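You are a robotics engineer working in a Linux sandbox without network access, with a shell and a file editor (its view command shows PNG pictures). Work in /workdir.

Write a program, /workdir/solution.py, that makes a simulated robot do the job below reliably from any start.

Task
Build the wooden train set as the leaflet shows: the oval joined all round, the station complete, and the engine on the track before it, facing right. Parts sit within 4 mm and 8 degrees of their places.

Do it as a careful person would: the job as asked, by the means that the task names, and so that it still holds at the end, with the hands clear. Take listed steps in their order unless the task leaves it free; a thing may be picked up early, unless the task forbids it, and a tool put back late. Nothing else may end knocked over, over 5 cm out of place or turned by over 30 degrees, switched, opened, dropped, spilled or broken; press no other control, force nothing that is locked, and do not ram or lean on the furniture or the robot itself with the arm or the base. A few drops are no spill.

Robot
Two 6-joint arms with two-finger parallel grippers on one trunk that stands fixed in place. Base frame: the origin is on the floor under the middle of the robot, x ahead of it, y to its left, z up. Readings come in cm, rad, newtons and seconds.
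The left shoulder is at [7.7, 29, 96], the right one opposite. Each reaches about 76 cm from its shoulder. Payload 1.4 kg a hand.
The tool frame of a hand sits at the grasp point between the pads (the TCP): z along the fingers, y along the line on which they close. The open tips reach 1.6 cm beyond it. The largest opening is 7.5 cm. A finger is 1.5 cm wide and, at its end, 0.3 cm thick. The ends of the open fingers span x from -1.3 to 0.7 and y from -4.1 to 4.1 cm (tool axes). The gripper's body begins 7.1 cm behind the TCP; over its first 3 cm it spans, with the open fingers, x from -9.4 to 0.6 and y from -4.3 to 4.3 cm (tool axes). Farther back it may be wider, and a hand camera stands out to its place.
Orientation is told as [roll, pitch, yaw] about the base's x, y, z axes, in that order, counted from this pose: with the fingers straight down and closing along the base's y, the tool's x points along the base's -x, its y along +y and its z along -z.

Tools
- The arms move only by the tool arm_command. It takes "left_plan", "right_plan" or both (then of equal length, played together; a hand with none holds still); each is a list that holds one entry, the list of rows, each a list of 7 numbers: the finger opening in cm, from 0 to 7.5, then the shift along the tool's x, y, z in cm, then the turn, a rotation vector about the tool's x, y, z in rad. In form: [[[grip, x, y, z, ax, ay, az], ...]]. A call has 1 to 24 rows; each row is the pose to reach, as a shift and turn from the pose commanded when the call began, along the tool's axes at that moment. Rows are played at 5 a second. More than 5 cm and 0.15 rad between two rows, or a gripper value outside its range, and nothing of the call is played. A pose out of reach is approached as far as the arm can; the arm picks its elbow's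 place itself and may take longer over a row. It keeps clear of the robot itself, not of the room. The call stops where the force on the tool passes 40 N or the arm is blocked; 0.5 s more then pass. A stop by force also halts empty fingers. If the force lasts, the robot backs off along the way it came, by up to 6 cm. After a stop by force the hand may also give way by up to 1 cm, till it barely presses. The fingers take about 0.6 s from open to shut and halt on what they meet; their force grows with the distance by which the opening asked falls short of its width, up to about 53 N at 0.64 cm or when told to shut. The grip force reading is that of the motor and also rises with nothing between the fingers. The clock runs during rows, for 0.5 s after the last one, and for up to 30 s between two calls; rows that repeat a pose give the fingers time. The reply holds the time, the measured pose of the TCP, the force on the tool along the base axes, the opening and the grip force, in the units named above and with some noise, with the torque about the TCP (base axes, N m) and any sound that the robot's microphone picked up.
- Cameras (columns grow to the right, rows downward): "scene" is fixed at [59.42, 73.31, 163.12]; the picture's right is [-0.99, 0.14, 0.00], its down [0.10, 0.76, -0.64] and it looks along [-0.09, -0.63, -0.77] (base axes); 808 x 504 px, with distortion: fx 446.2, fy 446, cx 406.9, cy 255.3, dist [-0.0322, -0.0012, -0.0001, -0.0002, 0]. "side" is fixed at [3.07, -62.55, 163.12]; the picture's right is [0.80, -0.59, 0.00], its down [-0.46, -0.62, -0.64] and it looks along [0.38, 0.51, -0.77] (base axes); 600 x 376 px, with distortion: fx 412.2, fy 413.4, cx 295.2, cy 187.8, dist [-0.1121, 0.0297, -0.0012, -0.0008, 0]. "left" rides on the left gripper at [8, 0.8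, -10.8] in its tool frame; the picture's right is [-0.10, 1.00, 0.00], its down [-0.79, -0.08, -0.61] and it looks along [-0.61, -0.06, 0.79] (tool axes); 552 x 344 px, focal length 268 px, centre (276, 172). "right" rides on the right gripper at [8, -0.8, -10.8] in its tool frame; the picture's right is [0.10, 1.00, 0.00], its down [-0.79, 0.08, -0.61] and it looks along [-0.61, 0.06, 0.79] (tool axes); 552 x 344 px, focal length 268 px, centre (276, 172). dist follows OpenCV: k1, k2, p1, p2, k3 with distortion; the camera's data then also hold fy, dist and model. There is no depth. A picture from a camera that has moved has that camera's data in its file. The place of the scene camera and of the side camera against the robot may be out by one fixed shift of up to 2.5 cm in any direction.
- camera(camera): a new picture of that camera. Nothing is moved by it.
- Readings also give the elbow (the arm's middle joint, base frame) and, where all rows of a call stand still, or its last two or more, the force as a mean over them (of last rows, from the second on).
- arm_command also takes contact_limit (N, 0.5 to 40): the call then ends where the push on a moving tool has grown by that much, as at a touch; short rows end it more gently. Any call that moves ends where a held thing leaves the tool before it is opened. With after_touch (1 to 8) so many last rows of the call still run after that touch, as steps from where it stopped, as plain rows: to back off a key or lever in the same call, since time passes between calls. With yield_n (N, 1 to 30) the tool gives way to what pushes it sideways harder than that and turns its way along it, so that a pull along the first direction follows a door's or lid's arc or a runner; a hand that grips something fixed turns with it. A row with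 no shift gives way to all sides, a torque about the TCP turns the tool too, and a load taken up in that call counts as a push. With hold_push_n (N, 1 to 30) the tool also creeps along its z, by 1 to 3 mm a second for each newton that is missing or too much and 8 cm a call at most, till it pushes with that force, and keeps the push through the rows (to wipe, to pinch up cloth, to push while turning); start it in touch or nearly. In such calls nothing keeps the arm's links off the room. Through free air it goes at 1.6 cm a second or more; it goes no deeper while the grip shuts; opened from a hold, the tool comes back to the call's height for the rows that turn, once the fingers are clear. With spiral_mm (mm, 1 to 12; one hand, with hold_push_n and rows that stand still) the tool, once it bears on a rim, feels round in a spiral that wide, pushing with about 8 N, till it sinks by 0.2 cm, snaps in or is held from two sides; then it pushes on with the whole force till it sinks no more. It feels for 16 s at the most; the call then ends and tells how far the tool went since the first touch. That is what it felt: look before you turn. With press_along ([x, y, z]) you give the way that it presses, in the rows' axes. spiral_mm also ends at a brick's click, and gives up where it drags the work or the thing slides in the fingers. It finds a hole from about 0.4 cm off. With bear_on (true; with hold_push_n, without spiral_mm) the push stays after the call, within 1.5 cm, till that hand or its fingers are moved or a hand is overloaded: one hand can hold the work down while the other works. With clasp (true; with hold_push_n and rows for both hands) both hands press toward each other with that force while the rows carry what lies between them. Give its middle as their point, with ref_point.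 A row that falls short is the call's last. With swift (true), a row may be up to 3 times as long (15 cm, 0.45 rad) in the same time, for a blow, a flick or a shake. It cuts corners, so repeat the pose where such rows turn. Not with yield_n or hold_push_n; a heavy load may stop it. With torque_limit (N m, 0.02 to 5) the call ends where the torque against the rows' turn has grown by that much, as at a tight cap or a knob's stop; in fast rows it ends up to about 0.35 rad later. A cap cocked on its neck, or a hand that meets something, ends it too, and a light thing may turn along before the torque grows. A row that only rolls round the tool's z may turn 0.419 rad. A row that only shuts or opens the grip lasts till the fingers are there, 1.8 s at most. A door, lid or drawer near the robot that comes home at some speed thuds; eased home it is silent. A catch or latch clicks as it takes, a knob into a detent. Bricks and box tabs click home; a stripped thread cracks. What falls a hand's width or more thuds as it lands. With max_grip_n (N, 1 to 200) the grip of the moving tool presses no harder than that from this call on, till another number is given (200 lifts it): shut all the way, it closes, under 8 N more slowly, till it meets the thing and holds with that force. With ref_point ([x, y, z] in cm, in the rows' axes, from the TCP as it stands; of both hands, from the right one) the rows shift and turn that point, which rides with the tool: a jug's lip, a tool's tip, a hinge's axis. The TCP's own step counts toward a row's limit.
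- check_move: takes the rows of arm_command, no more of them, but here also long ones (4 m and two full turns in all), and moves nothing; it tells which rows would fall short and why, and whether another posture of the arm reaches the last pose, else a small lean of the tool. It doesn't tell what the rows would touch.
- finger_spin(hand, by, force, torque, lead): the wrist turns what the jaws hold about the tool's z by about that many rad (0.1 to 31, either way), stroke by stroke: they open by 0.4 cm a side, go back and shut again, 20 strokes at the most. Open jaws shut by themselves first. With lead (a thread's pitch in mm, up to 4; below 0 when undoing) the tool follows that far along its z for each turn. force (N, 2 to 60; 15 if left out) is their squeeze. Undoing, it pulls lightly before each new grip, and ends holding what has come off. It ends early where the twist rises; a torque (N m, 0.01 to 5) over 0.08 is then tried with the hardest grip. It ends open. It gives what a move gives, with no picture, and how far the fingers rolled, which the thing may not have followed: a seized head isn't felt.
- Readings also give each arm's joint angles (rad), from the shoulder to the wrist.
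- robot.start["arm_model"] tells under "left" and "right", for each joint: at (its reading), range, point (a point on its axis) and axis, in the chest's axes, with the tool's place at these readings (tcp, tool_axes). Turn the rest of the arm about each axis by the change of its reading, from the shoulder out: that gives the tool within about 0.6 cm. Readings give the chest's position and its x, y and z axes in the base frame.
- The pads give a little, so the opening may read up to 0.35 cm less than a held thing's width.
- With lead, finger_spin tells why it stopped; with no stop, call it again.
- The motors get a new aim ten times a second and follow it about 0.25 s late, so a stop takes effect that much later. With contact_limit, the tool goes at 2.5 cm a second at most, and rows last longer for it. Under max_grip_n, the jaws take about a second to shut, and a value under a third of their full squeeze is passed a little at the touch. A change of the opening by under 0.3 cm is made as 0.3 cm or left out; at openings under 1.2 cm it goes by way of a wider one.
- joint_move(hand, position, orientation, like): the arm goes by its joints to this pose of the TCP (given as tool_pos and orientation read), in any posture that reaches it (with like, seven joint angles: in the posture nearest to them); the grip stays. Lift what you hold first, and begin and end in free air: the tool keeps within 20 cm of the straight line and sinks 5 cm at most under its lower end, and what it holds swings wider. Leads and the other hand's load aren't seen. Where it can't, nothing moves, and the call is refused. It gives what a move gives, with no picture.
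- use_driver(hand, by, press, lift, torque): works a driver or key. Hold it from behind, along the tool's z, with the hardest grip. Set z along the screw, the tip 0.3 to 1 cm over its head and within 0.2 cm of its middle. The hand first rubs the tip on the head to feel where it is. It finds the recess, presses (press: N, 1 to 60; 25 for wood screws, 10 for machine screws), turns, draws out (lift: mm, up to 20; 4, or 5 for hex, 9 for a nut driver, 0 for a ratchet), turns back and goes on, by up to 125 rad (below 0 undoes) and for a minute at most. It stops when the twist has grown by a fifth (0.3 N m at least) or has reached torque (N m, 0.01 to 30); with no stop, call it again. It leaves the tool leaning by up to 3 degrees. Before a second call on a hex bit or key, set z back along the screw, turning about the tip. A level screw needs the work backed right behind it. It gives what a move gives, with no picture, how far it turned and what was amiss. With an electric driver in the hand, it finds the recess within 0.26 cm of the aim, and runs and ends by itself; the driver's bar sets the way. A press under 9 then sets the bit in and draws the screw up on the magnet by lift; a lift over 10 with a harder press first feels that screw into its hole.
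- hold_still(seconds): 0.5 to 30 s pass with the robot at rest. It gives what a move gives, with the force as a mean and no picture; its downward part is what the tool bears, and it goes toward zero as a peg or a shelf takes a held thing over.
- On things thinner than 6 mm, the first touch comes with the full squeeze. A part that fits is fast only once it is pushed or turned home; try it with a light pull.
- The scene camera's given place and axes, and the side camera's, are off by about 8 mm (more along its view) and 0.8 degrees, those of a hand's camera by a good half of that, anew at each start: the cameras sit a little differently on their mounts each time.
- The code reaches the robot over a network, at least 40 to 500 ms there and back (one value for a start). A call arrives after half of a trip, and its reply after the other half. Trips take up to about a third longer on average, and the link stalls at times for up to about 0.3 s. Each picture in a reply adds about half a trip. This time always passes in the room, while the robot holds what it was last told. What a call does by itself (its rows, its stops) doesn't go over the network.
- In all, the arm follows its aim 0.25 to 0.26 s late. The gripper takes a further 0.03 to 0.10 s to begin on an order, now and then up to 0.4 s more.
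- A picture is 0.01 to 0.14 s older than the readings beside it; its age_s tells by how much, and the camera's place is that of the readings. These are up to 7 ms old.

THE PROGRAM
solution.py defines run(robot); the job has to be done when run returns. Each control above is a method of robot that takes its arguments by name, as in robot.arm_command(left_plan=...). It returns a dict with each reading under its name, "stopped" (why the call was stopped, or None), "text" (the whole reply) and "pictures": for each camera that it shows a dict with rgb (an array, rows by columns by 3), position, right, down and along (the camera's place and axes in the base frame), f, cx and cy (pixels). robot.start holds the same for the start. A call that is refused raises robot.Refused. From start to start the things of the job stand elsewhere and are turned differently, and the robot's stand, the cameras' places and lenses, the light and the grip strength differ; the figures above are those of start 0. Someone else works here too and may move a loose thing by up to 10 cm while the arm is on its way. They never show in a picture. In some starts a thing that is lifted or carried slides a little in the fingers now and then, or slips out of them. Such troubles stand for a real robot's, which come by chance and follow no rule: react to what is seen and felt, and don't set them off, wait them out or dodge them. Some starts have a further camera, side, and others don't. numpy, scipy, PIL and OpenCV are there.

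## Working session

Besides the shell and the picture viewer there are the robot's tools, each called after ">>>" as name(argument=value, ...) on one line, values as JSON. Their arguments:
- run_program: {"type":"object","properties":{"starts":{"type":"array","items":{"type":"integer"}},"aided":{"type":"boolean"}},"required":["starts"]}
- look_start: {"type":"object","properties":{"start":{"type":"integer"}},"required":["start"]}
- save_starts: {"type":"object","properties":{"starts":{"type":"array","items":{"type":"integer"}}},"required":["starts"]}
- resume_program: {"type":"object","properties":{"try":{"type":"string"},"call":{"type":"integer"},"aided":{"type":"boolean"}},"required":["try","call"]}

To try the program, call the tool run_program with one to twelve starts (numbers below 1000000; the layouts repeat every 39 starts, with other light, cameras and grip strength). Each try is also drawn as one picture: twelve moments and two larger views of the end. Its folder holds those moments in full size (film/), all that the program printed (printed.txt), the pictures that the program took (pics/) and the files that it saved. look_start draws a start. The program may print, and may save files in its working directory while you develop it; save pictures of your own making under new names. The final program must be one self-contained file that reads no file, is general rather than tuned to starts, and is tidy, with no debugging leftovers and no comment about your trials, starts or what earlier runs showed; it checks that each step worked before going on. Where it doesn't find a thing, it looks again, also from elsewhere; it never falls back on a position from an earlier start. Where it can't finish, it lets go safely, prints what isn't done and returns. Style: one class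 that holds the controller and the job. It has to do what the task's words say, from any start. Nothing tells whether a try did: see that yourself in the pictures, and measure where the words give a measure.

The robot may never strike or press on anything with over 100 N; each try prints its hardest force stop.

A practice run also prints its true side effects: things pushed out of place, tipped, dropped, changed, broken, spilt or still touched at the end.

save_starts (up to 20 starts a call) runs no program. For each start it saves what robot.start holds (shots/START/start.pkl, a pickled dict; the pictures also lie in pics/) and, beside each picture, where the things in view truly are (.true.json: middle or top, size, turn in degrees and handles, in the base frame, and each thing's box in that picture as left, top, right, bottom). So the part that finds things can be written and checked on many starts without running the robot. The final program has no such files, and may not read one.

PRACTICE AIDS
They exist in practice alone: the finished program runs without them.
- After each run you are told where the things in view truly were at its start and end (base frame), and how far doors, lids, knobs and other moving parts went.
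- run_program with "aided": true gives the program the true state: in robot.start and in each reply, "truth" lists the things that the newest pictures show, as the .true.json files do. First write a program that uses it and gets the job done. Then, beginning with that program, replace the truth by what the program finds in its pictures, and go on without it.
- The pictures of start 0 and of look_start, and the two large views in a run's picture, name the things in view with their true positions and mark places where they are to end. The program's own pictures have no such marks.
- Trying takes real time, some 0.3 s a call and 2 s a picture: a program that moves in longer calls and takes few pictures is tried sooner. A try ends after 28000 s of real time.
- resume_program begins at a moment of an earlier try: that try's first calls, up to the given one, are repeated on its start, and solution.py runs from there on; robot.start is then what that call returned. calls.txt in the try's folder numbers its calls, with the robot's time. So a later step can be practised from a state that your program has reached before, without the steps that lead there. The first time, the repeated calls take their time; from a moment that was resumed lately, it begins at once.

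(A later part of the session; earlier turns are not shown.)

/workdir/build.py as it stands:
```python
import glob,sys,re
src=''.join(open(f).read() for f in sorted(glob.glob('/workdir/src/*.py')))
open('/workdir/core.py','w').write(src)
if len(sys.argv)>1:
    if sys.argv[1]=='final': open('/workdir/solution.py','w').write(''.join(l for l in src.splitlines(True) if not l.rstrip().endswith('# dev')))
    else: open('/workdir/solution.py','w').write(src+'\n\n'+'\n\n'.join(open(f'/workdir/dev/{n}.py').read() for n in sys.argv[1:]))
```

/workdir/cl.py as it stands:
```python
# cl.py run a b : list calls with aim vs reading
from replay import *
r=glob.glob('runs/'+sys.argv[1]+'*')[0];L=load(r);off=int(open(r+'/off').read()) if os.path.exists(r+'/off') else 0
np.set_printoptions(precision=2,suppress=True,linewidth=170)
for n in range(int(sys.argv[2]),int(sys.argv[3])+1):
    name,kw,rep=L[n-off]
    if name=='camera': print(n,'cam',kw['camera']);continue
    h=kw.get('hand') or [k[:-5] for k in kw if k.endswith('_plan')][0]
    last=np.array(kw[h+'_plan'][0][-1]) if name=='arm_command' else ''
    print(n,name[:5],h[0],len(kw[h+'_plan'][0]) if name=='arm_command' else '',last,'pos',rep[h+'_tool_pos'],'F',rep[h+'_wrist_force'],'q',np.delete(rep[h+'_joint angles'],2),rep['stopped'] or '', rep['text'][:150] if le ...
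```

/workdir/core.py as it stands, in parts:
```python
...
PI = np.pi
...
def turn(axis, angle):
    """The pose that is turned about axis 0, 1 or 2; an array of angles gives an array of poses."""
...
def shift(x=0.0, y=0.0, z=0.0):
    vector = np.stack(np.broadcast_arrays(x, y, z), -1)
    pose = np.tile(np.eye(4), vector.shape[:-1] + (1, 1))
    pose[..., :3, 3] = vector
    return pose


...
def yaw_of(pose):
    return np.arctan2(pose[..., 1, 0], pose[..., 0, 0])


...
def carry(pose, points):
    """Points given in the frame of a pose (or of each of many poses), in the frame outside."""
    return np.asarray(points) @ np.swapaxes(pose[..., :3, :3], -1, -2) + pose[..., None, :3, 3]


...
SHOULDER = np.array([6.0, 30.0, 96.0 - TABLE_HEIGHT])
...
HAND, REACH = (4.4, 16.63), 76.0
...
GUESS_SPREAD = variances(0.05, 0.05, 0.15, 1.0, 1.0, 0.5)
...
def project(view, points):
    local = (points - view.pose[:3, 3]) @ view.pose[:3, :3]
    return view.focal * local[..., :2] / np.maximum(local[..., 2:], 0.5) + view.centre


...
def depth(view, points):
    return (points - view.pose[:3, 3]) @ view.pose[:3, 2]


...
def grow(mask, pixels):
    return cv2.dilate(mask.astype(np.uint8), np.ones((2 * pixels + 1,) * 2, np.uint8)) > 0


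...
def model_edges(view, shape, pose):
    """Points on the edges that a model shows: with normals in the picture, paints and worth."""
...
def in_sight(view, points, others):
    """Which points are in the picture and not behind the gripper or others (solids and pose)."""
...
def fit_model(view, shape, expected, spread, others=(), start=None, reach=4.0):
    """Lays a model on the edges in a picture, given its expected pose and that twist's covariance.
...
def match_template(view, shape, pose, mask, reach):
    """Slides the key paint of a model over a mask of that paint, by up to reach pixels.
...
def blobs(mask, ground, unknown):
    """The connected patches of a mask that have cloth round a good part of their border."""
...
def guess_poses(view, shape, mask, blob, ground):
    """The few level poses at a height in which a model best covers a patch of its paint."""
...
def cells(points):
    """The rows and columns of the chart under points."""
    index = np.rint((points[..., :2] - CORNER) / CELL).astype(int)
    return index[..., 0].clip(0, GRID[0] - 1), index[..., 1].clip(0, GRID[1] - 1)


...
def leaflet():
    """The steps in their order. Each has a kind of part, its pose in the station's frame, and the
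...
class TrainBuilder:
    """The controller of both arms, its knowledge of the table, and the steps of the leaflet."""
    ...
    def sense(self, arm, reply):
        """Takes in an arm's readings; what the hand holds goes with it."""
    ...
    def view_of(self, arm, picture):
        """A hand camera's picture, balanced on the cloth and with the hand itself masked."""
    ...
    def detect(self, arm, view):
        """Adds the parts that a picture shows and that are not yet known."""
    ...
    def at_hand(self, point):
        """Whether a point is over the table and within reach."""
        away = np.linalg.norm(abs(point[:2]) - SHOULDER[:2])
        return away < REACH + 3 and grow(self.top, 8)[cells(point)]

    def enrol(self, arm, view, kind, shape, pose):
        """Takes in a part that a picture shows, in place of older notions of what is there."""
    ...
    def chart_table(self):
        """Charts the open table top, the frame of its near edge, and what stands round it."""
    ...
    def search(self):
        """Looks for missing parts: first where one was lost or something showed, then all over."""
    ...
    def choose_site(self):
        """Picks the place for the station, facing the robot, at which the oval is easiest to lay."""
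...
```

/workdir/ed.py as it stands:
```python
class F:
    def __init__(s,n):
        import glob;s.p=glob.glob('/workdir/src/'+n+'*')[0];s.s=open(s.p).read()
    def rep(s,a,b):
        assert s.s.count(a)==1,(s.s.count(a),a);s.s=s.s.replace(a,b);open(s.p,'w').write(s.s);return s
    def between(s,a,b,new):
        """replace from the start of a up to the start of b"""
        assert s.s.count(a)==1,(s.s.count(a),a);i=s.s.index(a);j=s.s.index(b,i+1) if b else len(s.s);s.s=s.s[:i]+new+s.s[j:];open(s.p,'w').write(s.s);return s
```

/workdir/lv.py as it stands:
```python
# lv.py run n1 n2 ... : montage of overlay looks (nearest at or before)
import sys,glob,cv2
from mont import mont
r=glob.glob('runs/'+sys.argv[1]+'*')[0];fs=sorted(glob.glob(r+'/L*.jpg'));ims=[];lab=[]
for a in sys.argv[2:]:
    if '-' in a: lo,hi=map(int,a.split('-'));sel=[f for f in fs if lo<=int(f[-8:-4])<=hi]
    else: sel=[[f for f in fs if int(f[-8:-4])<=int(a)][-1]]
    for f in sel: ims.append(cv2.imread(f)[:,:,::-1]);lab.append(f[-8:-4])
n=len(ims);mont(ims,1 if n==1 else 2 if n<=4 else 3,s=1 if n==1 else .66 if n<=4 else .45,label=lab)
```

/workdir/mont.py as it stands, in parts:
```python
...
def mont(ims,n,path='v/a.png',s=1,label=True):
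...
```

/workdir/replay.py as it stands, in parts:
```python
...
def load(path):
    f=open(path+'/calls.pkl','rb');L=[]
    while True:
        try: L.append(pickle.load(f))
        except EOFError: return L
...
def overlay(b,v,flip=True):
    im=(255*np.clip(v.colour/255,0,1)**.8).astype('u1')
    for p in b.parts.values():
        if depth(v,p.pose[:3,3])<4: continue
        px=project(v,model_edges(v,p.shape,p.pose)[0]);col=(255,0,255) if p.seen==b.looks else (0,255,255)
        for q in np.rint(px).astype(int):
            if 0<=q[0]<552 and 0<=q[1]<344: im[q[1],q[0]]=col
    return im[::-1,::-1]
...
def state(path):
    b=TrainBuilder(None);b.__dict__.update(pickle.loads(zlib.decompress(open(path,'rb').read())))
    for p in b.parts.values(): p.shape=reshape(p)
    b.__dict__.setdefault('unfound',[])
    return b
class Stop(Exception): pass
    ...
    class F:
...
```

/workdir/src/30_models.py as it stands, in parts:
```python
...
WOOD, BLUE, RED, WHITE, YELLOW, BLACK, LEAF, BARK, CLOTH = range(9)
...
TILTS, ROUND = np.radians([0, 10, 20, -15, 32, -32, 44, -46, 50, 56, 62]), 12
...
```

View /workdir/v/a.png

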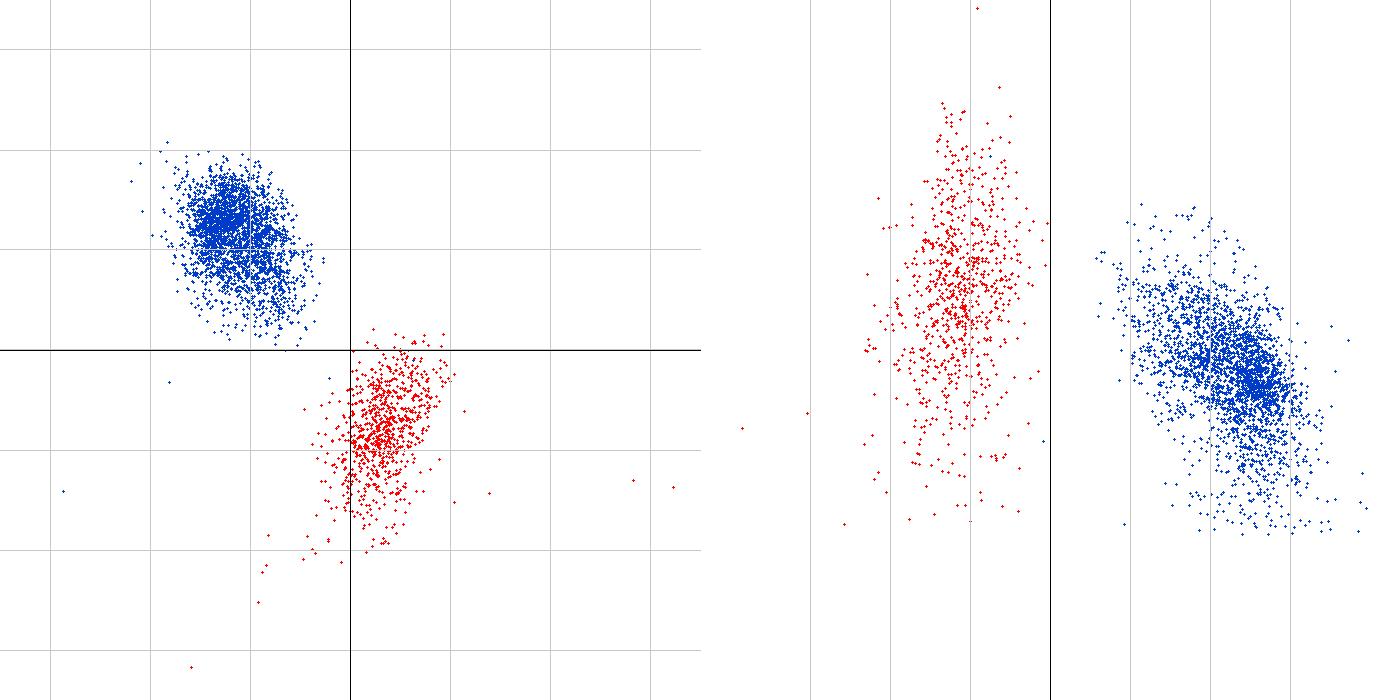

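```bash
cd /workdir && cat > t46.py <<'E'
# recall of detection from scratch on survey looks
from replay import *
import time,collections
cv2.setNumThreads(1)
R=collections.defaultdict(lambda:[0,0]);per={};FP=[];miss=[];t0=time.time()
runs=[r for r in sorted(glob.glob('runs/03*')) if not os.path.exists(r+'/off')][int(sys.argv[1])::2]
for r in runs:
    S=state(sorted(glob.glob(r+'/S*.pkl'))[1]);Ks=sorted(glob.glob(r+'/K*.pkl'))[:12];L=load(r);cnt=collections.Counter()
    for f in Ks:
        n=int(f[-8:-4]);_,kw,rep=L[n];i=int(kw['camera']=='right')
        b=TrainBuilder(None);b.arms=pickle.loads(pickle.dumps(S.arms));b.covariance[:60,:60]=S.covariance[:60,:60];arm=b.arms[i]
        b.sense(arm,L[n-1][2]);v=b.view_of(arm,rep['pictures'][kw['camera']]);b.looks=1;b.detect(arm,v)
        for p in S.parts.values():
            c=carry(p.pose,[p.shape.centre])[0]
            if depth(v,c)<5 or np.linalg.norm(c-v.pose[:3,3])>45: continue
            got=any(q.kind==p.kind and np.linalg.norm(q.pose[:2,3]-p.pose[:2,3])<2.5 for q in b.parts.values());cnt[p.slot]+=got
            if in_sight(v,model_edges(v,p.shape,p.pose)[0],[]).mean()<.75: continue
            R[p.kind][0]+=got;R[p.kind][1]+=1
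            if not got: miss.append((r[5:],n,p.kind,project(v,c)))
        for q in b.parts.values():
            if not any(q.kind==p.kind and np.linalg.norm(q.pose[:2,3]-p.pose[:2,3])<2.5 for p in S.parts.values()): FP.append((r[10:],n,q.kind,q.pose[:2,3].round().tolist()))
    per[r[10:]]=[p.kind for p in S.parts.values() if not cnt[p.slot]]
print(dict(R));print({k:x for k,x in per.items() if x});print(len(FP),collections.Counter(f[2] for f in FP),[f for f in FP if f[2]!='straight'][:8],round(time.time()-t0));pickle.dump(miss,open('miss%s.pkl'%sys.argv[1],'wb'))
E
(python3 t46.py 0 & python3 t46.py 1; wait)
cat > p2.py <<'E'
from ed import F
v=F('40')
v.rep("BLUE: (cold > 0.05) & (warm < -0.02) & (green > 65),","BLUE: (cold > warm + 0.04) & (cold > -0.05) & (green > 65),")
v.rep('''            window = np.s_[max(top - 6, 0):top + height + 6, max(left - 6, 0):left + width + 6]
            patch = index[window] == label
            border = grow(patch, 5) & ~grow(patch, 2) & ~unknown[window]
''','''            rim = 5 + min(int(np.sqrt(area) / 10), 12)
            window = np.s_[max(top - rim, 0):top + height + rim,
                           max(left - rim, 0):left + width + rim]
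            patch = index[window] == label
            border = grow(patch, rim) & ~grow(patch, rim - 3) & ~unknown[window]
''')
v.between('''    yaws = np.arange(0, 2 * PI / shape.folds if''','''

# --------------------------------------------------------------------- charts''','''
    def guess(yaw):
        pose = shift(*place) @ turn(2, yaw) @ shift(*-shape.centre)
        return match_template(view, shape, pose, mask, int(0.4 * size) + 4)

    yaws = np.arange(0, 2 * PI / shape.folds if shape.folds < ROUND else 0.1, PI / 12)
    overlaps = np.array([guess(yaw)[0] for yaw in yaws])
    peaks = overlaps >= np.maximum(np.roll(overlaps, 1), np.roll(overlaps, -1)).clip(0.45)
    return [max(map(guess, yaw + np.radians([0, -5, 5])), key=lambda found: found[0])[1]
            for yaw in yaws[peaks][np.argsort(-overlaps[peaks])[:3]]]
''')
c=F('50')
c.between('''    def at_hand(self, point):''','''    def enrol(''','''    def at_hand(self, point, key):
        """Whether a point is within reach. Something white must also be on the open table, or it
        is the edge of the leaflet."""
        away = np.linalg.norm(abs(point[:2]) - SHOULDER[:2])
        return away < REACH + 3 and (key != WHITE or grow(self.top, 4)[cells(point)])

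''').rep("self.at_hand(centre)","self.at_hand(centre, key)")
c.rep('''        self.search()
        self.choose_site()''','''        self.search()
        self.chart_table()
        self.choose_site()''')
E
python3 p2.py; python3 build.py; (python3 t46.py 0 & python3 t46.py 1; wait)
```

```text
{'curve': [259, 263], 'station': [19, 29], 'roof': [26, 26], 'engine': [22, 24], 'signal': [31, 36], 'post': [61, 62], 'straight': [27, 30], 'tree': [42, 43]}
{'tart0': ['tree', 'tree'], 'tart13': ['tree', 'engine', 'curve'], 'tart15': ['signal'], 'tart17': ['tree'], 'tart19': ['post'], 'tart21': ['post', 'post', 'curve'], 'tart25': ['curve'], 'tart27': ['tree', 'curve', 'curve'], 'tart29': ['signal', 'station'], 'tart33': ['post', 'post'], 'tart37': ['curve', 'post']}
12 Counter({'straight': 8, 'post': 2, 'curve': 2}) [('tart19', 22, 'post', [77.0, -17.0]), ('tart25', 7, 'curve', [31.0, 15.0]), ('tart25', 15, 'curve', [31.0, 15.0]), ('tart29', 9, 'post', [81.0, 13.0])] 240
{'curve': [262, 263], 'station': [20, 33], 'roof': [21, 22], 'engine': [27, 28], 'tree': [56, 57], 'post': [41, 45], 'straight': [21, 25], 'signal': [23, 25]}
{'tart12': ['post', 'curve', 'post'], 'tart16': ['roof', 'curve', 'tree'], 'tart18': ['post'], 'tart20': ['curve'], 'tart22': ['roof', 'post', 'signal'], 'tart24': ['station', 'tree'], 'tart26': ['tree', 'post', 'post', 'station'], 'tart28': ['post'], 'tart34': ['tree', 'signal', 'post'], 'tart38': ['post']}
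13 Counter({'straight': 10, 'post': 3}) [('tart34', 5, 'post', [23.0, 40.0]), ('tart38', 20, 'post', [32.0, -11.0]), ('tart38', 28, 'post', [32.0, -11.0])] 241
{'curve': [262, 263], 'station': [22, 33], 'roof': [21, 22], 'engine': [26, 27], 'tree': [56, 57], 'post': [41, 45], 'straight': [23, 25], 'signal': [23, 25]}
{'tart12': ['post', 'curve', 'post'], 'tart16': ['roof', 'curve', 'tree'], 'tart18': ['post'], 'tart20': ['curve'], 'tart22': ['roof', 'post', 'signal'], 'tart24': ['tree'], 'tart26': ['tree', 'post', 'post', 'station'], 'tart28': ['post'], 'tart34': ['tree', 'signal', 'post'], 'tart38': ['post']}
13 Counter({'straight': 9, 'post': 3, 'curve': 1}) [('tart12', 28, 'curve', [38.0, -35.0]), ('tart34', 5, 'post', [23.0, 40.0]), ('tart38', 20, 'post', [32.0, -11.0]), ('tart38', 28, 'post', [32.0, -11.0])] 284
{'curve': [262, 263], 'station': [21, 29], 'roof': [26, 26], 'engine': [23, 24], 'signal': [32, 36], 'post': [61, 62], 'straight': [26, 30], 'tree': [43, 43]}
{'tart0': ['tree', 'tree'], 'tart13': ['tree', 'curve'], 'tart15': ['signal'], 'tart17': ['tree'], 'tart19': ['post'], 'tart21': ['post', 'post', 'curve'], 'tart25': ['curve'], 'tart27': ['tree', 'curve', 'curve'], 'tart29': ['signal'], 'tart33': ['post', 'post'], 'tart35': ['straight'], 'tart37': ['curve', 'post']}
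14 Counter({'straight': 8, 'post': 2, 'curve': 2, 'station': 2}) [('tart19', 22, 'post', [77.0, -17.0]), ('tart25', 7, 'curve', [31.0, 15.0]), ('tart25', 15, 'curve', [31.0, 15.0]), ('tart29', 9, 'post', [81.0, 13.0]), ('tart35', 20, 'station', [38.0, -3.0]), ('tart35', 22, 'station', [38.0, -3.0])] 284
```

```bash
cd /workdir && python3 - <<'E'
import pickle
M=[m for i in '01' for m in pickle.load(open(f'miss{i}.pkl','rb')) if m[2]=='station'];print([(m[0],m[1]) for m in M])
E
cat > t47.py <<'E'
from replay import *
from mont import mont
np.set_printoptions(precision=2,suppress=True,linewidth=170)
M=[m for i in '01' for m in pickle.load(open(f'miss{i}.pkl','rb')) if m[2]=='station'][::2][:12];ims=[];lab=[]
for run,n,_,_ in M:
    r='runs/'+run;S=state(sorted(glob.glob(r+'/S*.pkl'))[1]);L=load(r);_,kw,rep=L[n];i=int(kw['camera']=='right')
    st=[p for p in S.parts.values() if p.kind=='station'][0]
    b=TrainBuilder(None);b.arms=S.arms;arm=b.arms[i];b.sense(arm,L[n-1][2]);v=b.view_of(arm,rep['pictures'][kw['camera']]);b.looks=1
    known=v.hidden;mask=((v.labels==BLUE)&~known).astype('u1');mask=cv2.morphologyEx(mask,cv2.MORPH_OPEN,np.ones((2,2),np.uint8),anchor=(0,0));shape=st.shape
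    f=fit_model(v,shape,st.pose,GUESS_SPREAD/20,[],None,4);txt='%s %d true q %.2f yaw %.0f|'%(run,n,f.quality,np.degrees(yaw_of(st.pose)))
    for blob in blobs(mask,v.labels==CLOTH,known):
        if blob.area<500: continue
        txt+=' blob %d:'%blob.area
        for pose in guess_poses(v,shape,(v.labels==BLUE)&~known,blob,0):
            fit=Record(pose=pose)
            for reach in (8,5,3): fit=fit and fit_model(v,shape,pose,GUESS_SPREAD,[],fit.pose,reach)
            if fit: txt+=' [yaw %.0f d %.1f q %.2f m %d]'%(np.degrees(yaw_of(pose)),np.linalg.norm(pose[:2,3]-st.pose[:2,3]),fit.quality,fit.matches)
    print(txt);b.parts={0:st};st.seen=1;st.pose=f.pose;ims.append(overlay(b,v));lab.append(run[9:]+':%d'%n)
mont(ims,4,s=.7,label=lab)
E
python3 t47.py
```

```text
[('032_start15', 9), ('035_start17', 9), ('035_start19', 7), ('035_start19', 9), ('036_start25', 9), ('036_start25', 22), ('036_start27', 15), ('038_start31', 7), ('032_start14', 22), ('032_start16', 9), ('035_start18', 22), ('035_start22', 7), ('035_start22', 9), ('036_start26', 9), ('036_start26', 20), ('036_start28', 22), ('036_start30', 22), ('038_start32', 9), ('038_start38', 9)]
032_start15 9 true q 0.97 yaw -120| blob 12674: [yaw -120 d 0.6 q 0.31 m 220] [yaw 55 d 13.9 q 0.13 m 53]
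035_start19 7 true q 0.91 yaw 50| blob 6010: [yaw -130 d 13.5 q 0.20 m 88] [yaw 50 d 2.0 q 0.31 m 96] [yaw 125 d 2.5 q 0.07 m 15]
036_start25 9 true q 0.99 yaw 7| blob 5444: [yaw -175 d 13.8 q 0.17 m 82] [yaw 5 d 1.7 q 0.31 m 103]
036_start27 15 true q 0.75 yaw -108| blob 6030: [yaw -110 d 0.3 q 0.65 m 245] [yaw 80 d 14.7 q 0.13 m 57]
032_start14 22 true q 0.83 yaw 66| blob 7944: [yaw -115 d 14.4 q 0.19 m 85] [yaw 75 d 3.5 q 0.27 m 122] [yaw -20 d 11.5 q 0.06 m 57] blob 4112:
035_start18 22 true q 0.92 yaw 48| blob 14960: [yaw -135 d 14.9 q 0.14 m 85] [yaw 50 d 2.6 q 0.38 m 329] [yaw -30 d 15.6 q 0.13 m 26] blob 4246:
035_start22 9 true q 0.97 yaw -17| blob 9393: [yaw 165 d 14.9 q 0.06 m 24] [yaw -15 d 3.9 q 0.37 m 148] [yaw -105 d 12.0 q 0.06 m 58]
036_start26 20 true q 0.69 yaw 9| blob 3762: [yaw 10 d 0.1 q 0.68 m 151] [yaw -175 d 15.1 q 0.44 m 42] [yaw 95 d 13.8 q 0.13 m 16]
036_start30 22 true q 0.97 yaw -169| blob 10977: [yaw 10 d 14.3 q 0.14 m 67] [yaw -165 d 1.9 q 0.35 m 147] blob 3412:
038_start38 9 true q 0.93 yaw -5| blob 13381: [yaw 175 d 14.0 q 0.19 m 161] [yaw -5 d 2.4 q 0.36 m 138] [yaw -85 d 11.0 q 0.10 m 55]
```

View /workdir/v/a.png

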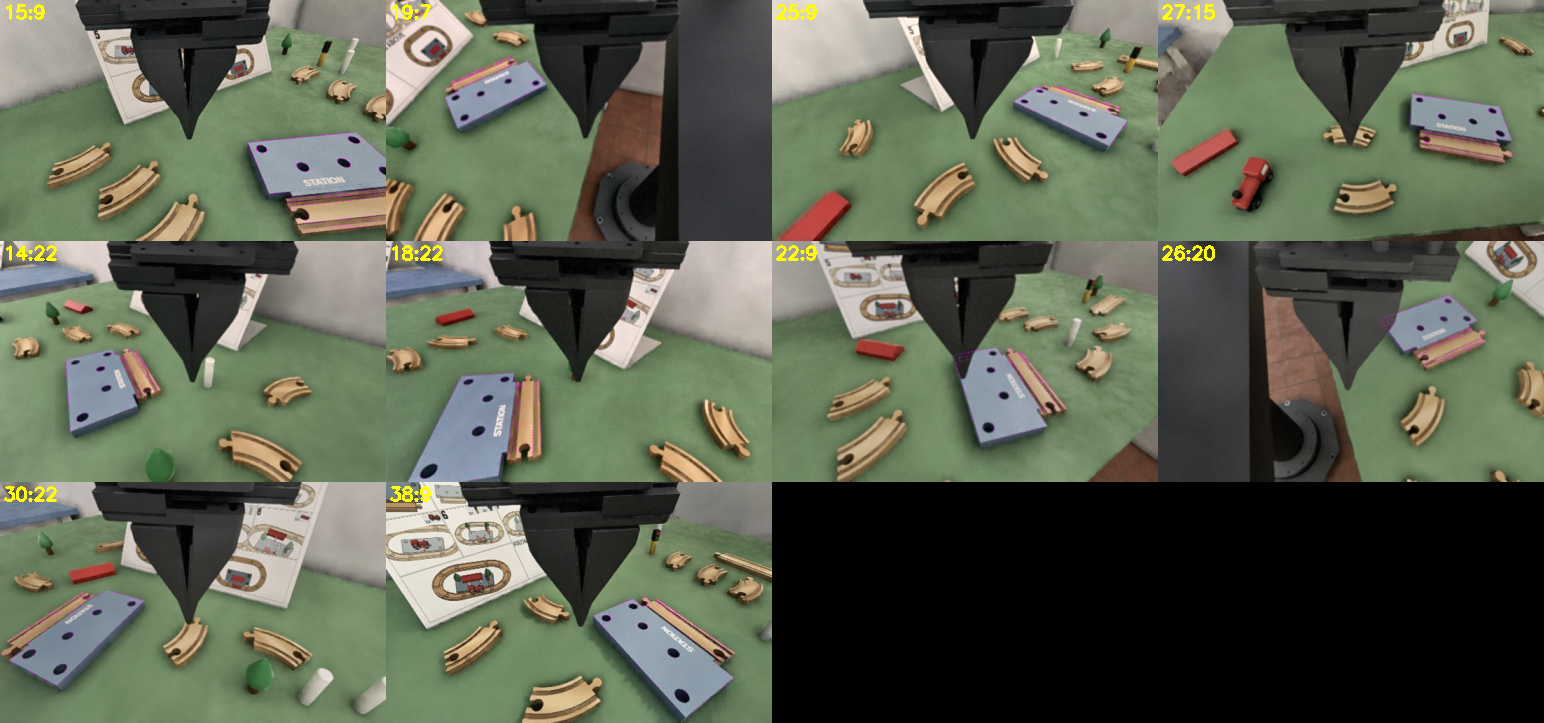

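```bash
cd /workdir && cat > p2.py <<'E'
from ed import F
v=F('40')
v.between('''
    def guess(yaw):''','''

# --------------------------------------------------------------------- charts''','''
    def matches(pose, yaws, reach):
        poses = pose @ shift(*shape.centre) @ turn(2, yaws) @ shift(*-shape.centre)
        found = [match_template(view, shape, pose, mask, int(reach * size) + 4) for pose in poses]
        return map(np.array, zip(*found))

    yaws = np.arange(0, 2 * PI / shape.folds if shape.folds < ROUND else 0.1, PI / 12)
    overlaps, poses = matches(shift(*place - shape.centre), yaws, 0.4)
    peaks = overlaps >= np.maximum(np.roll(overlaps, 1), np.roll(overlaps, -1)).clip(0.45)
    guesses = []
    for pose in poses[peaks][np.argsort(-overlaps[peaks])[:3]]:
        for step in (0.1, 0.05):
            closer, finer = matches(pose, [0, -step, step], step)
            pose = finer[closer.argmax()]
        guesses.append(pose)
    return guesses
''')
E
python3 p2.py; python3 build.py; (python3 t46.py 0 & python3 t46.py 1; wait)
```

```text
{'curve': [262, 263], 'station': [27, 29], 'roof': [25, 26], 'engine': [24, 24], 'signal': [30, 36], 'post': [61, 62], 'straight': [27, 30], 'tree': [42, 43]}
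{'tart0': ['tree', 'tree'], 'tart13': ['tree', 'curve'], 'tart15': ['signal'], 'tart17': ['tree'], 'tart19': ['post'], 'tart21': ['post', 'post', 'curve'], 'tart25': ['curve'], 'tart27': ['tree', 'roof', 'curve', 'curve'], 'tart29': ['signal'], 'tart33': ['post', 'post'], 'tart35': ['straight'], 'tart37': ['curve', 'post']}
7 Counter({'curve': 2, 'straight': 2, 'station': 2, 'post': 1}) [('tart19', 22, 'post', [78.0, -16.0]), ('tart25', 7, 'curve', [31.0, 15.0]), ('tart25', 15, 'curve', [31.0, 15.0]), ('tart35', 20, 'station', [38.0, -3.0]), ('tart35', 22, 'station', [38.0, -3.0])] 309
{'curve': [262, 263], 'station': [30, 34], 'roof': [22, 22], 'engine': [26, 27], 'tree': [56, 57], 'post': [42, 46], 'straight': [24, 25], 'signal': [23, 25]}
{'tart12': ['post', 'curve', 'post'], 'tart16': ['roof', 'curve', 'tree'], 'tart18': ['post'], 'tart20': ['curve'], 'tart22': ['roof', 'post', 'signal'], 'tart24': ['tree'], 'tart26': ['tree', 'post', 'post'], 'tart28': ['post'], 'tart34': ['tree', 'signal', 'post'], 'tart38': ['post']}
7 Counter({'straight': 4, 'post': 3}) [('tart34', 5, 'post', [23.0, 40.0]), ('tart38', 20, 'post', [32.0, -11.0]), ('tart38', 28, 'post', [32.0, -11.0])] 312
```

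```bash
cd /workdir && python3 cl.py 038_start31 326 336 x | cut -c1-260; grep -v 'search \[' runs/038_start36/log.txt | sed -n '/step 5 straight/,/step 6/p' | cut -c1-110 | head -60
```

```text
326 cam left
327 arm_c l 14 [ 7.15 -0.2  30.59 -5.73 -0.45  0.3   1.05] pos [20.0, 39.08, 84.16] F [-0.8, -1.3, 0.0] q [-0.05  0.34  2.31  0.96  1.93 -0.67]  time_s: 511.7
left_tool_pos: [20.0, 39.08, 84.16]
left_orientation: [-0.044, 0.584, -0.717]
left_wrist_force: [-0.8, -1.3, 0.0]
left_moment: [0.09, -0
328 cam left
329 arm_c l 3 [ 7.15 -3.47  0.23  5.39 -0.    0.01  0.  ] pos [19.99, 39.08, 82.01] F [0.2, -0.4, -0.1] q [-0.05  0.41  2.33  0.87  1.93 -0.67]  time_s: 513.9
left_tool_pos: [19.99, 39.08, 82.01]
left_orientation: [-0.042, 0.585, -0.717]
left_wrist_force: [0.2, -0.4, -0.1]
left_moment: [-0.06, 
330 arm_c l 2 [ 7.15  2.04 -0.03 -3.3  -0.   -0.01 -0.  ] pos [20.02, 39.11, 85.58] F [0.1, -0.2, -2.0] q [-0.05  0.3   2.29  1.03  1.93 -0.67]  time_s: 515.3
left_tool_pos: [20.02, 39.11, 85.58]
left_orientation: [-0.049, 0.588, -0.721]
left_wrist_force: [0.1, -0.2, -2.0]
left_moment: [0.0, -0
331 arm_c l 1 [ 7.15  1.03 -0.03 -1.51  0.    0.    0.  ] pos [20.04, 39.15, 87.43] F [-0.3, 0.1, -2.7] q [-0.05  0.24  2.27  1.11  1.93 -0.67]  time_s: 516.9
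left_tool_pos: [20.04, 39.15, 87.43]
left_orientation: [-0.047, 0.586, -0.721]
left_wrist_force: [-0.3, 0.1, -2.7]
left_moment: [0.0, -0
332 joint l   pos [20.04, 39.14, 87.41] F [-0.3, -0.4, 0.3] q [-0.05  0.24  2.27  1.11  1.93 -0.67]  time_s: 518.0
left_tool_pos: [20.04, 39.14, 87.41]
left_orientation: [-0.047, 0.586, -0.721]
left_wrist_force: [-0.3, -0.4, 0.3]
left_moment: [0.01, 0
333 cam left
334 arm_c l 3 [ 7.15 -1.85  0.03  2.76 -0.01  0.01  0.  ] pos [20.16, 39.0, 84.27] F [1.6, -0.7, 0.4] q [-0.04  0.34  2.31  0.97  1.93 -0.66]  time_s: 521.0
left_tool_pos: [20.16, 39.0, 84.27]
left_orientation: [-0.039, 0.59, -0.716]
left_wrist_force: [1.6, -0.7, 0.4]
left_moment: [-0.01, 0.0
335 cam left
336 arm_c l 3 [ 7.15 -3.5   0.18  5.45  0.    0.    0.  ] pos [20.13, 38.93, 77.67] F [0.1, 0.4, 2.3] q [-0.04  0.58  2.34  0.7   1.93 -0.65]  time_s: 523.4
left_tool_pos: [20.13, 38.93, 77.67]
left_orientation: [-0.039, 0.59, -0.716]
left_wrist_force: [0.1, 0.4, 2.3]
left_moment: [-0.02, 0.0
[164 t=241] step 5 straight [ 20.99 -30.48] 7.34 False 0.5
  [174] grip straight r d=[-0.1  0.8 -0.7] rot=[-0.1 -0.1  0.4] q=1.00 w=7.14
  [177] lifted straight r d=[-2.3  2.8 -1.7] rot=[-0.3 -0.4  0.7] q=0.80 w=3.91
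  [182] down straight r d=[-6.9  9.5  8.9] rot=[ 3.3  1.5 -0.6] q=0.80 w=3.91
[185 t=273] step 5 straight [ 28.29 -30.36] 1.79 True 0.0
  [193] grip straight r d=[1.3 0.5 0.9] rot=[ 0.1 -0.4  0.3] q=0.99 w=5.4
  [196] lifted straight r d=[ 0.5 -0.3  1.1] rot=[-0.2 -0.1  0.7] q=0.99 w=3.91
  [201] hover straight r d=[ 1.1 -4.2 15.4] rot=[-0.5  0.7 -0.8] q=0.99 w=3.91
  [203] peck straight r d=[ 2.1 -3.7 11.6] rot=[-0.3  0.4 -0.8] q=0.99 w=3.91
  [205] peck straight r d=[ 1.3 -3.5 11.3] rot=[-0.4  0.3 -0.7] q=0.99 w=3.91
  [207] peck straight r d=[ 1.2 -0.9 11.5] rot=[-0.4  0.2 -0.3] q=0.99 w=3.91
  [209] peck straight r d=[ 1.5 -1.1 11.6] rot=[-0.5  0.  -0.6] q=0.96 w=3.91
  [211] peck straight r d=[-0.5 -1.  11.6] rot=[-0.4 -0.  -0.3] q=0.98 w=3.91
  [213] peck straight r d=[-1.6 -1.  11.4] rot=[-0.6  0.1  0. ] q=0.98 w=3.91
  [215] peck straight r d=[-1.5 -0.7 11.3] rot=[-0.5  0.3 -0.3] q=0.99 w=3.91
  [217] peck straight r d=[ 0.3 -0.9 11.6] rot=[-0.5  0.2 -0.5] q=0.98 w=3.91
  [219] peck straight r d=[ 0.2 -0.9 11.7] rot=[-0.4  0.2 -0.4] q=0.97 w=3.91
  [221] peck straight r d=[ 0.5 -0.9 11.7] rot=[-0.4 -0.1 -0.5] q=0.98 w=3.91
  [223] peck straight r d=[-0.4 -0.7 11.2] rot=[-0.4  0.2 -0.2] q=0.99 w=3.91
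  [225] peck straight r d=[ 1.  -0.5 11.1] rot=[-0.3  0.1 -0.8] q=0.99 w=3.91
Setback: the straight does not go into its seat
[228 t=334] step 5 straight [46.93  5.13] 4.02 False 0.0
  [232] down straight r d=[-1.9  0.8 -0.4] rot=[0.2 0.2 0. ] q=0.99 w=3.91
[235 t=348] step 5 straight [ 52.22 -33.5 ] 3.12 True 0.0
  [242] grip straight r d=[ 0.1 -0.5  0.4] rot=[ 0.2  0.  -0.1] q=1.00 w=5.4
  [245] lifted straight r d=[ 0.4 -0.2  0.4] rot=[ 0.2 -0.1 -0.3] q=0.99 w=3.88
  [250] hover straight r d=[-2.6 -1.7 13.7] rot=[-0.5  0.7  0.1] q=1.00 w=3.88
  [252] peck straight r d=[-1.3 -1.  11.7] rot=[-0.3  0.3  0.3] q=1.00 w=3.88
  [254] peck straight r d=[-0.2 -0.7 11.2] rot=[-0.3  0.2 -0.2] q=0.98 w=3.88
  [256] peck straight r d=[-0.6  0.8 11.5] rot=[-0.4  0.1  0.4] q=1.00 w=3.88
  [258] peck straight r d=[-0.3 -0.7 11.2] rot=[-0.4  0.1 -0.1] q=1.00 w=3.88
  [260] peck straight r d=[-0.8 -0.8 11.1] rot=[-0.5  0.1  0.1] q=1.00 w=3.88
  [262] peck straight r d=[ 0.2 -0.8 11.1] rot=[-0.5  0.1 -0.1] q=1.00 w=3.88
  [264] peck straight r d=[ 1.2 -0.6 10.7] rot=[-0.6  0.3 -0.4] q=1.00 w=3.88
  [266] peck straight r d=[ 0.5 -0.7 10. ] rot=[-1.  -0.1 -0.2] q=0.96 w=3.88
  [268] peck straight r d=[-0.6 -1.1  6.6] rot=[-4.2  0.3 -0.2] q=0.99 w=3.91
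  [270] peck straight r d=[-0.2 -0.8 11. ] rot=[-0.8 -0.1 -0.4] q=0.99 w=3.91
  [272] peck straight r d=[-0.4 -0.9 11. ] rot=[-0.8 -0.  -0.1] q=0.97 w=3.91
  [274] peck straight r d=[0.1 1.1 5.2] rot=[-0.4  0.2 -0.3] q=0.99 w=3.91
  [274] settle straight r d=[5.1 1.8 5.3] rot=[-0.4  0.4 -2.4] q=0.99 w=3.91
  [276] settle straight r d=[-0.1  0.3  0.5] rot=[ 0.  -0.   0.1] q=0.93 w=3.91
  [279] after straight r d=[-0.2  0.1  0.1] rot=[-0.  -0.   0.1] q=0.93 w=5.02
[279 t=409] step 6 curve [36.53 28.09] 0.37 True 0.0
```

```bash
cd /workdir && cat lz.py | head -30; python3 lv.py 038_start36 201 209 254 274; cp v/a.png v/b.png; python3 lz.py 038_start36:201,209,215,225,250,254,268,274,276; python3 cl.py 038_start36 200 212 | cut -c1-170
```

```text
# lz.py run:n,n x y half : zoomed raw pictures around a point of the overlay (full-size overlay px)
from replay import *
from mont import mont
ims=[];lab=[]
for a in sys.argv[1:]:
    r,ns=a.split(':')
    for n in map(int,ns.split(',')):
        b,arm,pic=snap(r,n);v=b.look(arm,False);p=arm.held
        c=project(v,(p.pose@joint_centre(p.kind,-1)@shift(-.6,0,1.2))[:3,3]) if p.kind in('curve','straight') else project(v,p.pose[:3,3])
        k=6;h=42;M=np.array([[k,0,k*(h-c[0])],[0,k,k*(h-c[1])]])
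        im=cv2.warpAffine((255*np.clip(v.colour/255,0,1)**.7).astype('u1'),M,(2*h*k,2*h*k),flags=cv2.INTER_CUBIC)
        for q in b.parts.values():
            if depth(v,q.pose[:3,3])<4: continue
            P=model_edges(v,q.shape,q.pose)[0];P=P[in_sight(v,P,b.screens(v,q.shape,q.pose,q))]
            for u in (project(v,P)-c+h)*k: cv2.circle(im,(int(u[0]),int(u[1])),1,(255,0,255) if q is p else (0,255,255),-1)
        ims.append(im[::-1,::-1]);lab.append(str(n))
mont(ims,3,s=1,label=lab)
200 arm_c r 1 [ 0.   -0.17  0.2   1.24 -0.   -0.02 -0.01] pos [46.05, 4.84, 77.71] F [-8.3, -7.3, 0.4] q [ 0.7   1.1   0.95  0.85  1.32 -0.85]  
201 cam right
202 arm_c r 5 [ 0.    0.54 -0.08  1.15  0.    0.    0.01] pos [46.15, 4.92, 77.31] F [0.0, -0.2, 3.5] q [ 0.7   1.1   0.96  0.83  1.32 -0.85]  
203 cam right
204 arm_c r 6 [ 0.   -0.14  0.08  0.08  0.   -0.   -0.  ] pos [46.14, 4.89, 77.3] F [-4.1, -2.4, 2.4] q [ 0.7   1.1   0.96  0.83  1.32 -0.85]  
205 cam right
206 arm_c r 6 [ 0.   -0.13  0.03  0.02  0.   -0.    0.  ] pos [46.16, 5.1, 77.31] F [-0.7, 0.6, 3.3] q [ 0.7   1.11  0.95  0.83  1.32 -0.85]  
207 cam right
208 arm_c r 6 [ 0.    0.1   0.01 -0.    0.   -0.    0.01] pos [46.18, 5.11, 77.29] F [-4.0, -1.7, 3.1] q [ 0.7   1.1   0.96  0.82  1.32 -0.84]  
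209 cam right
210 arm_c r 6 [ 0.    0.03  0.15 -0.03  0.   -0.    0.  ] pos [46.05, 4.95, 77.3] F [-0.9, -1.4, 1.7] q [ 0.7   1.09  0.98  0.81  1.32 -0.84]  
211 cam right
212 arm_c r 6 [ 0.    0.16 -0.21  0.02  0.   -0.    0.01] pos [46.07, 4.85, 77.28] F [0.5, 0.1, 5.0] q [ 0.7   1.09  0.98  0.81  1.32 -0.84]  
```

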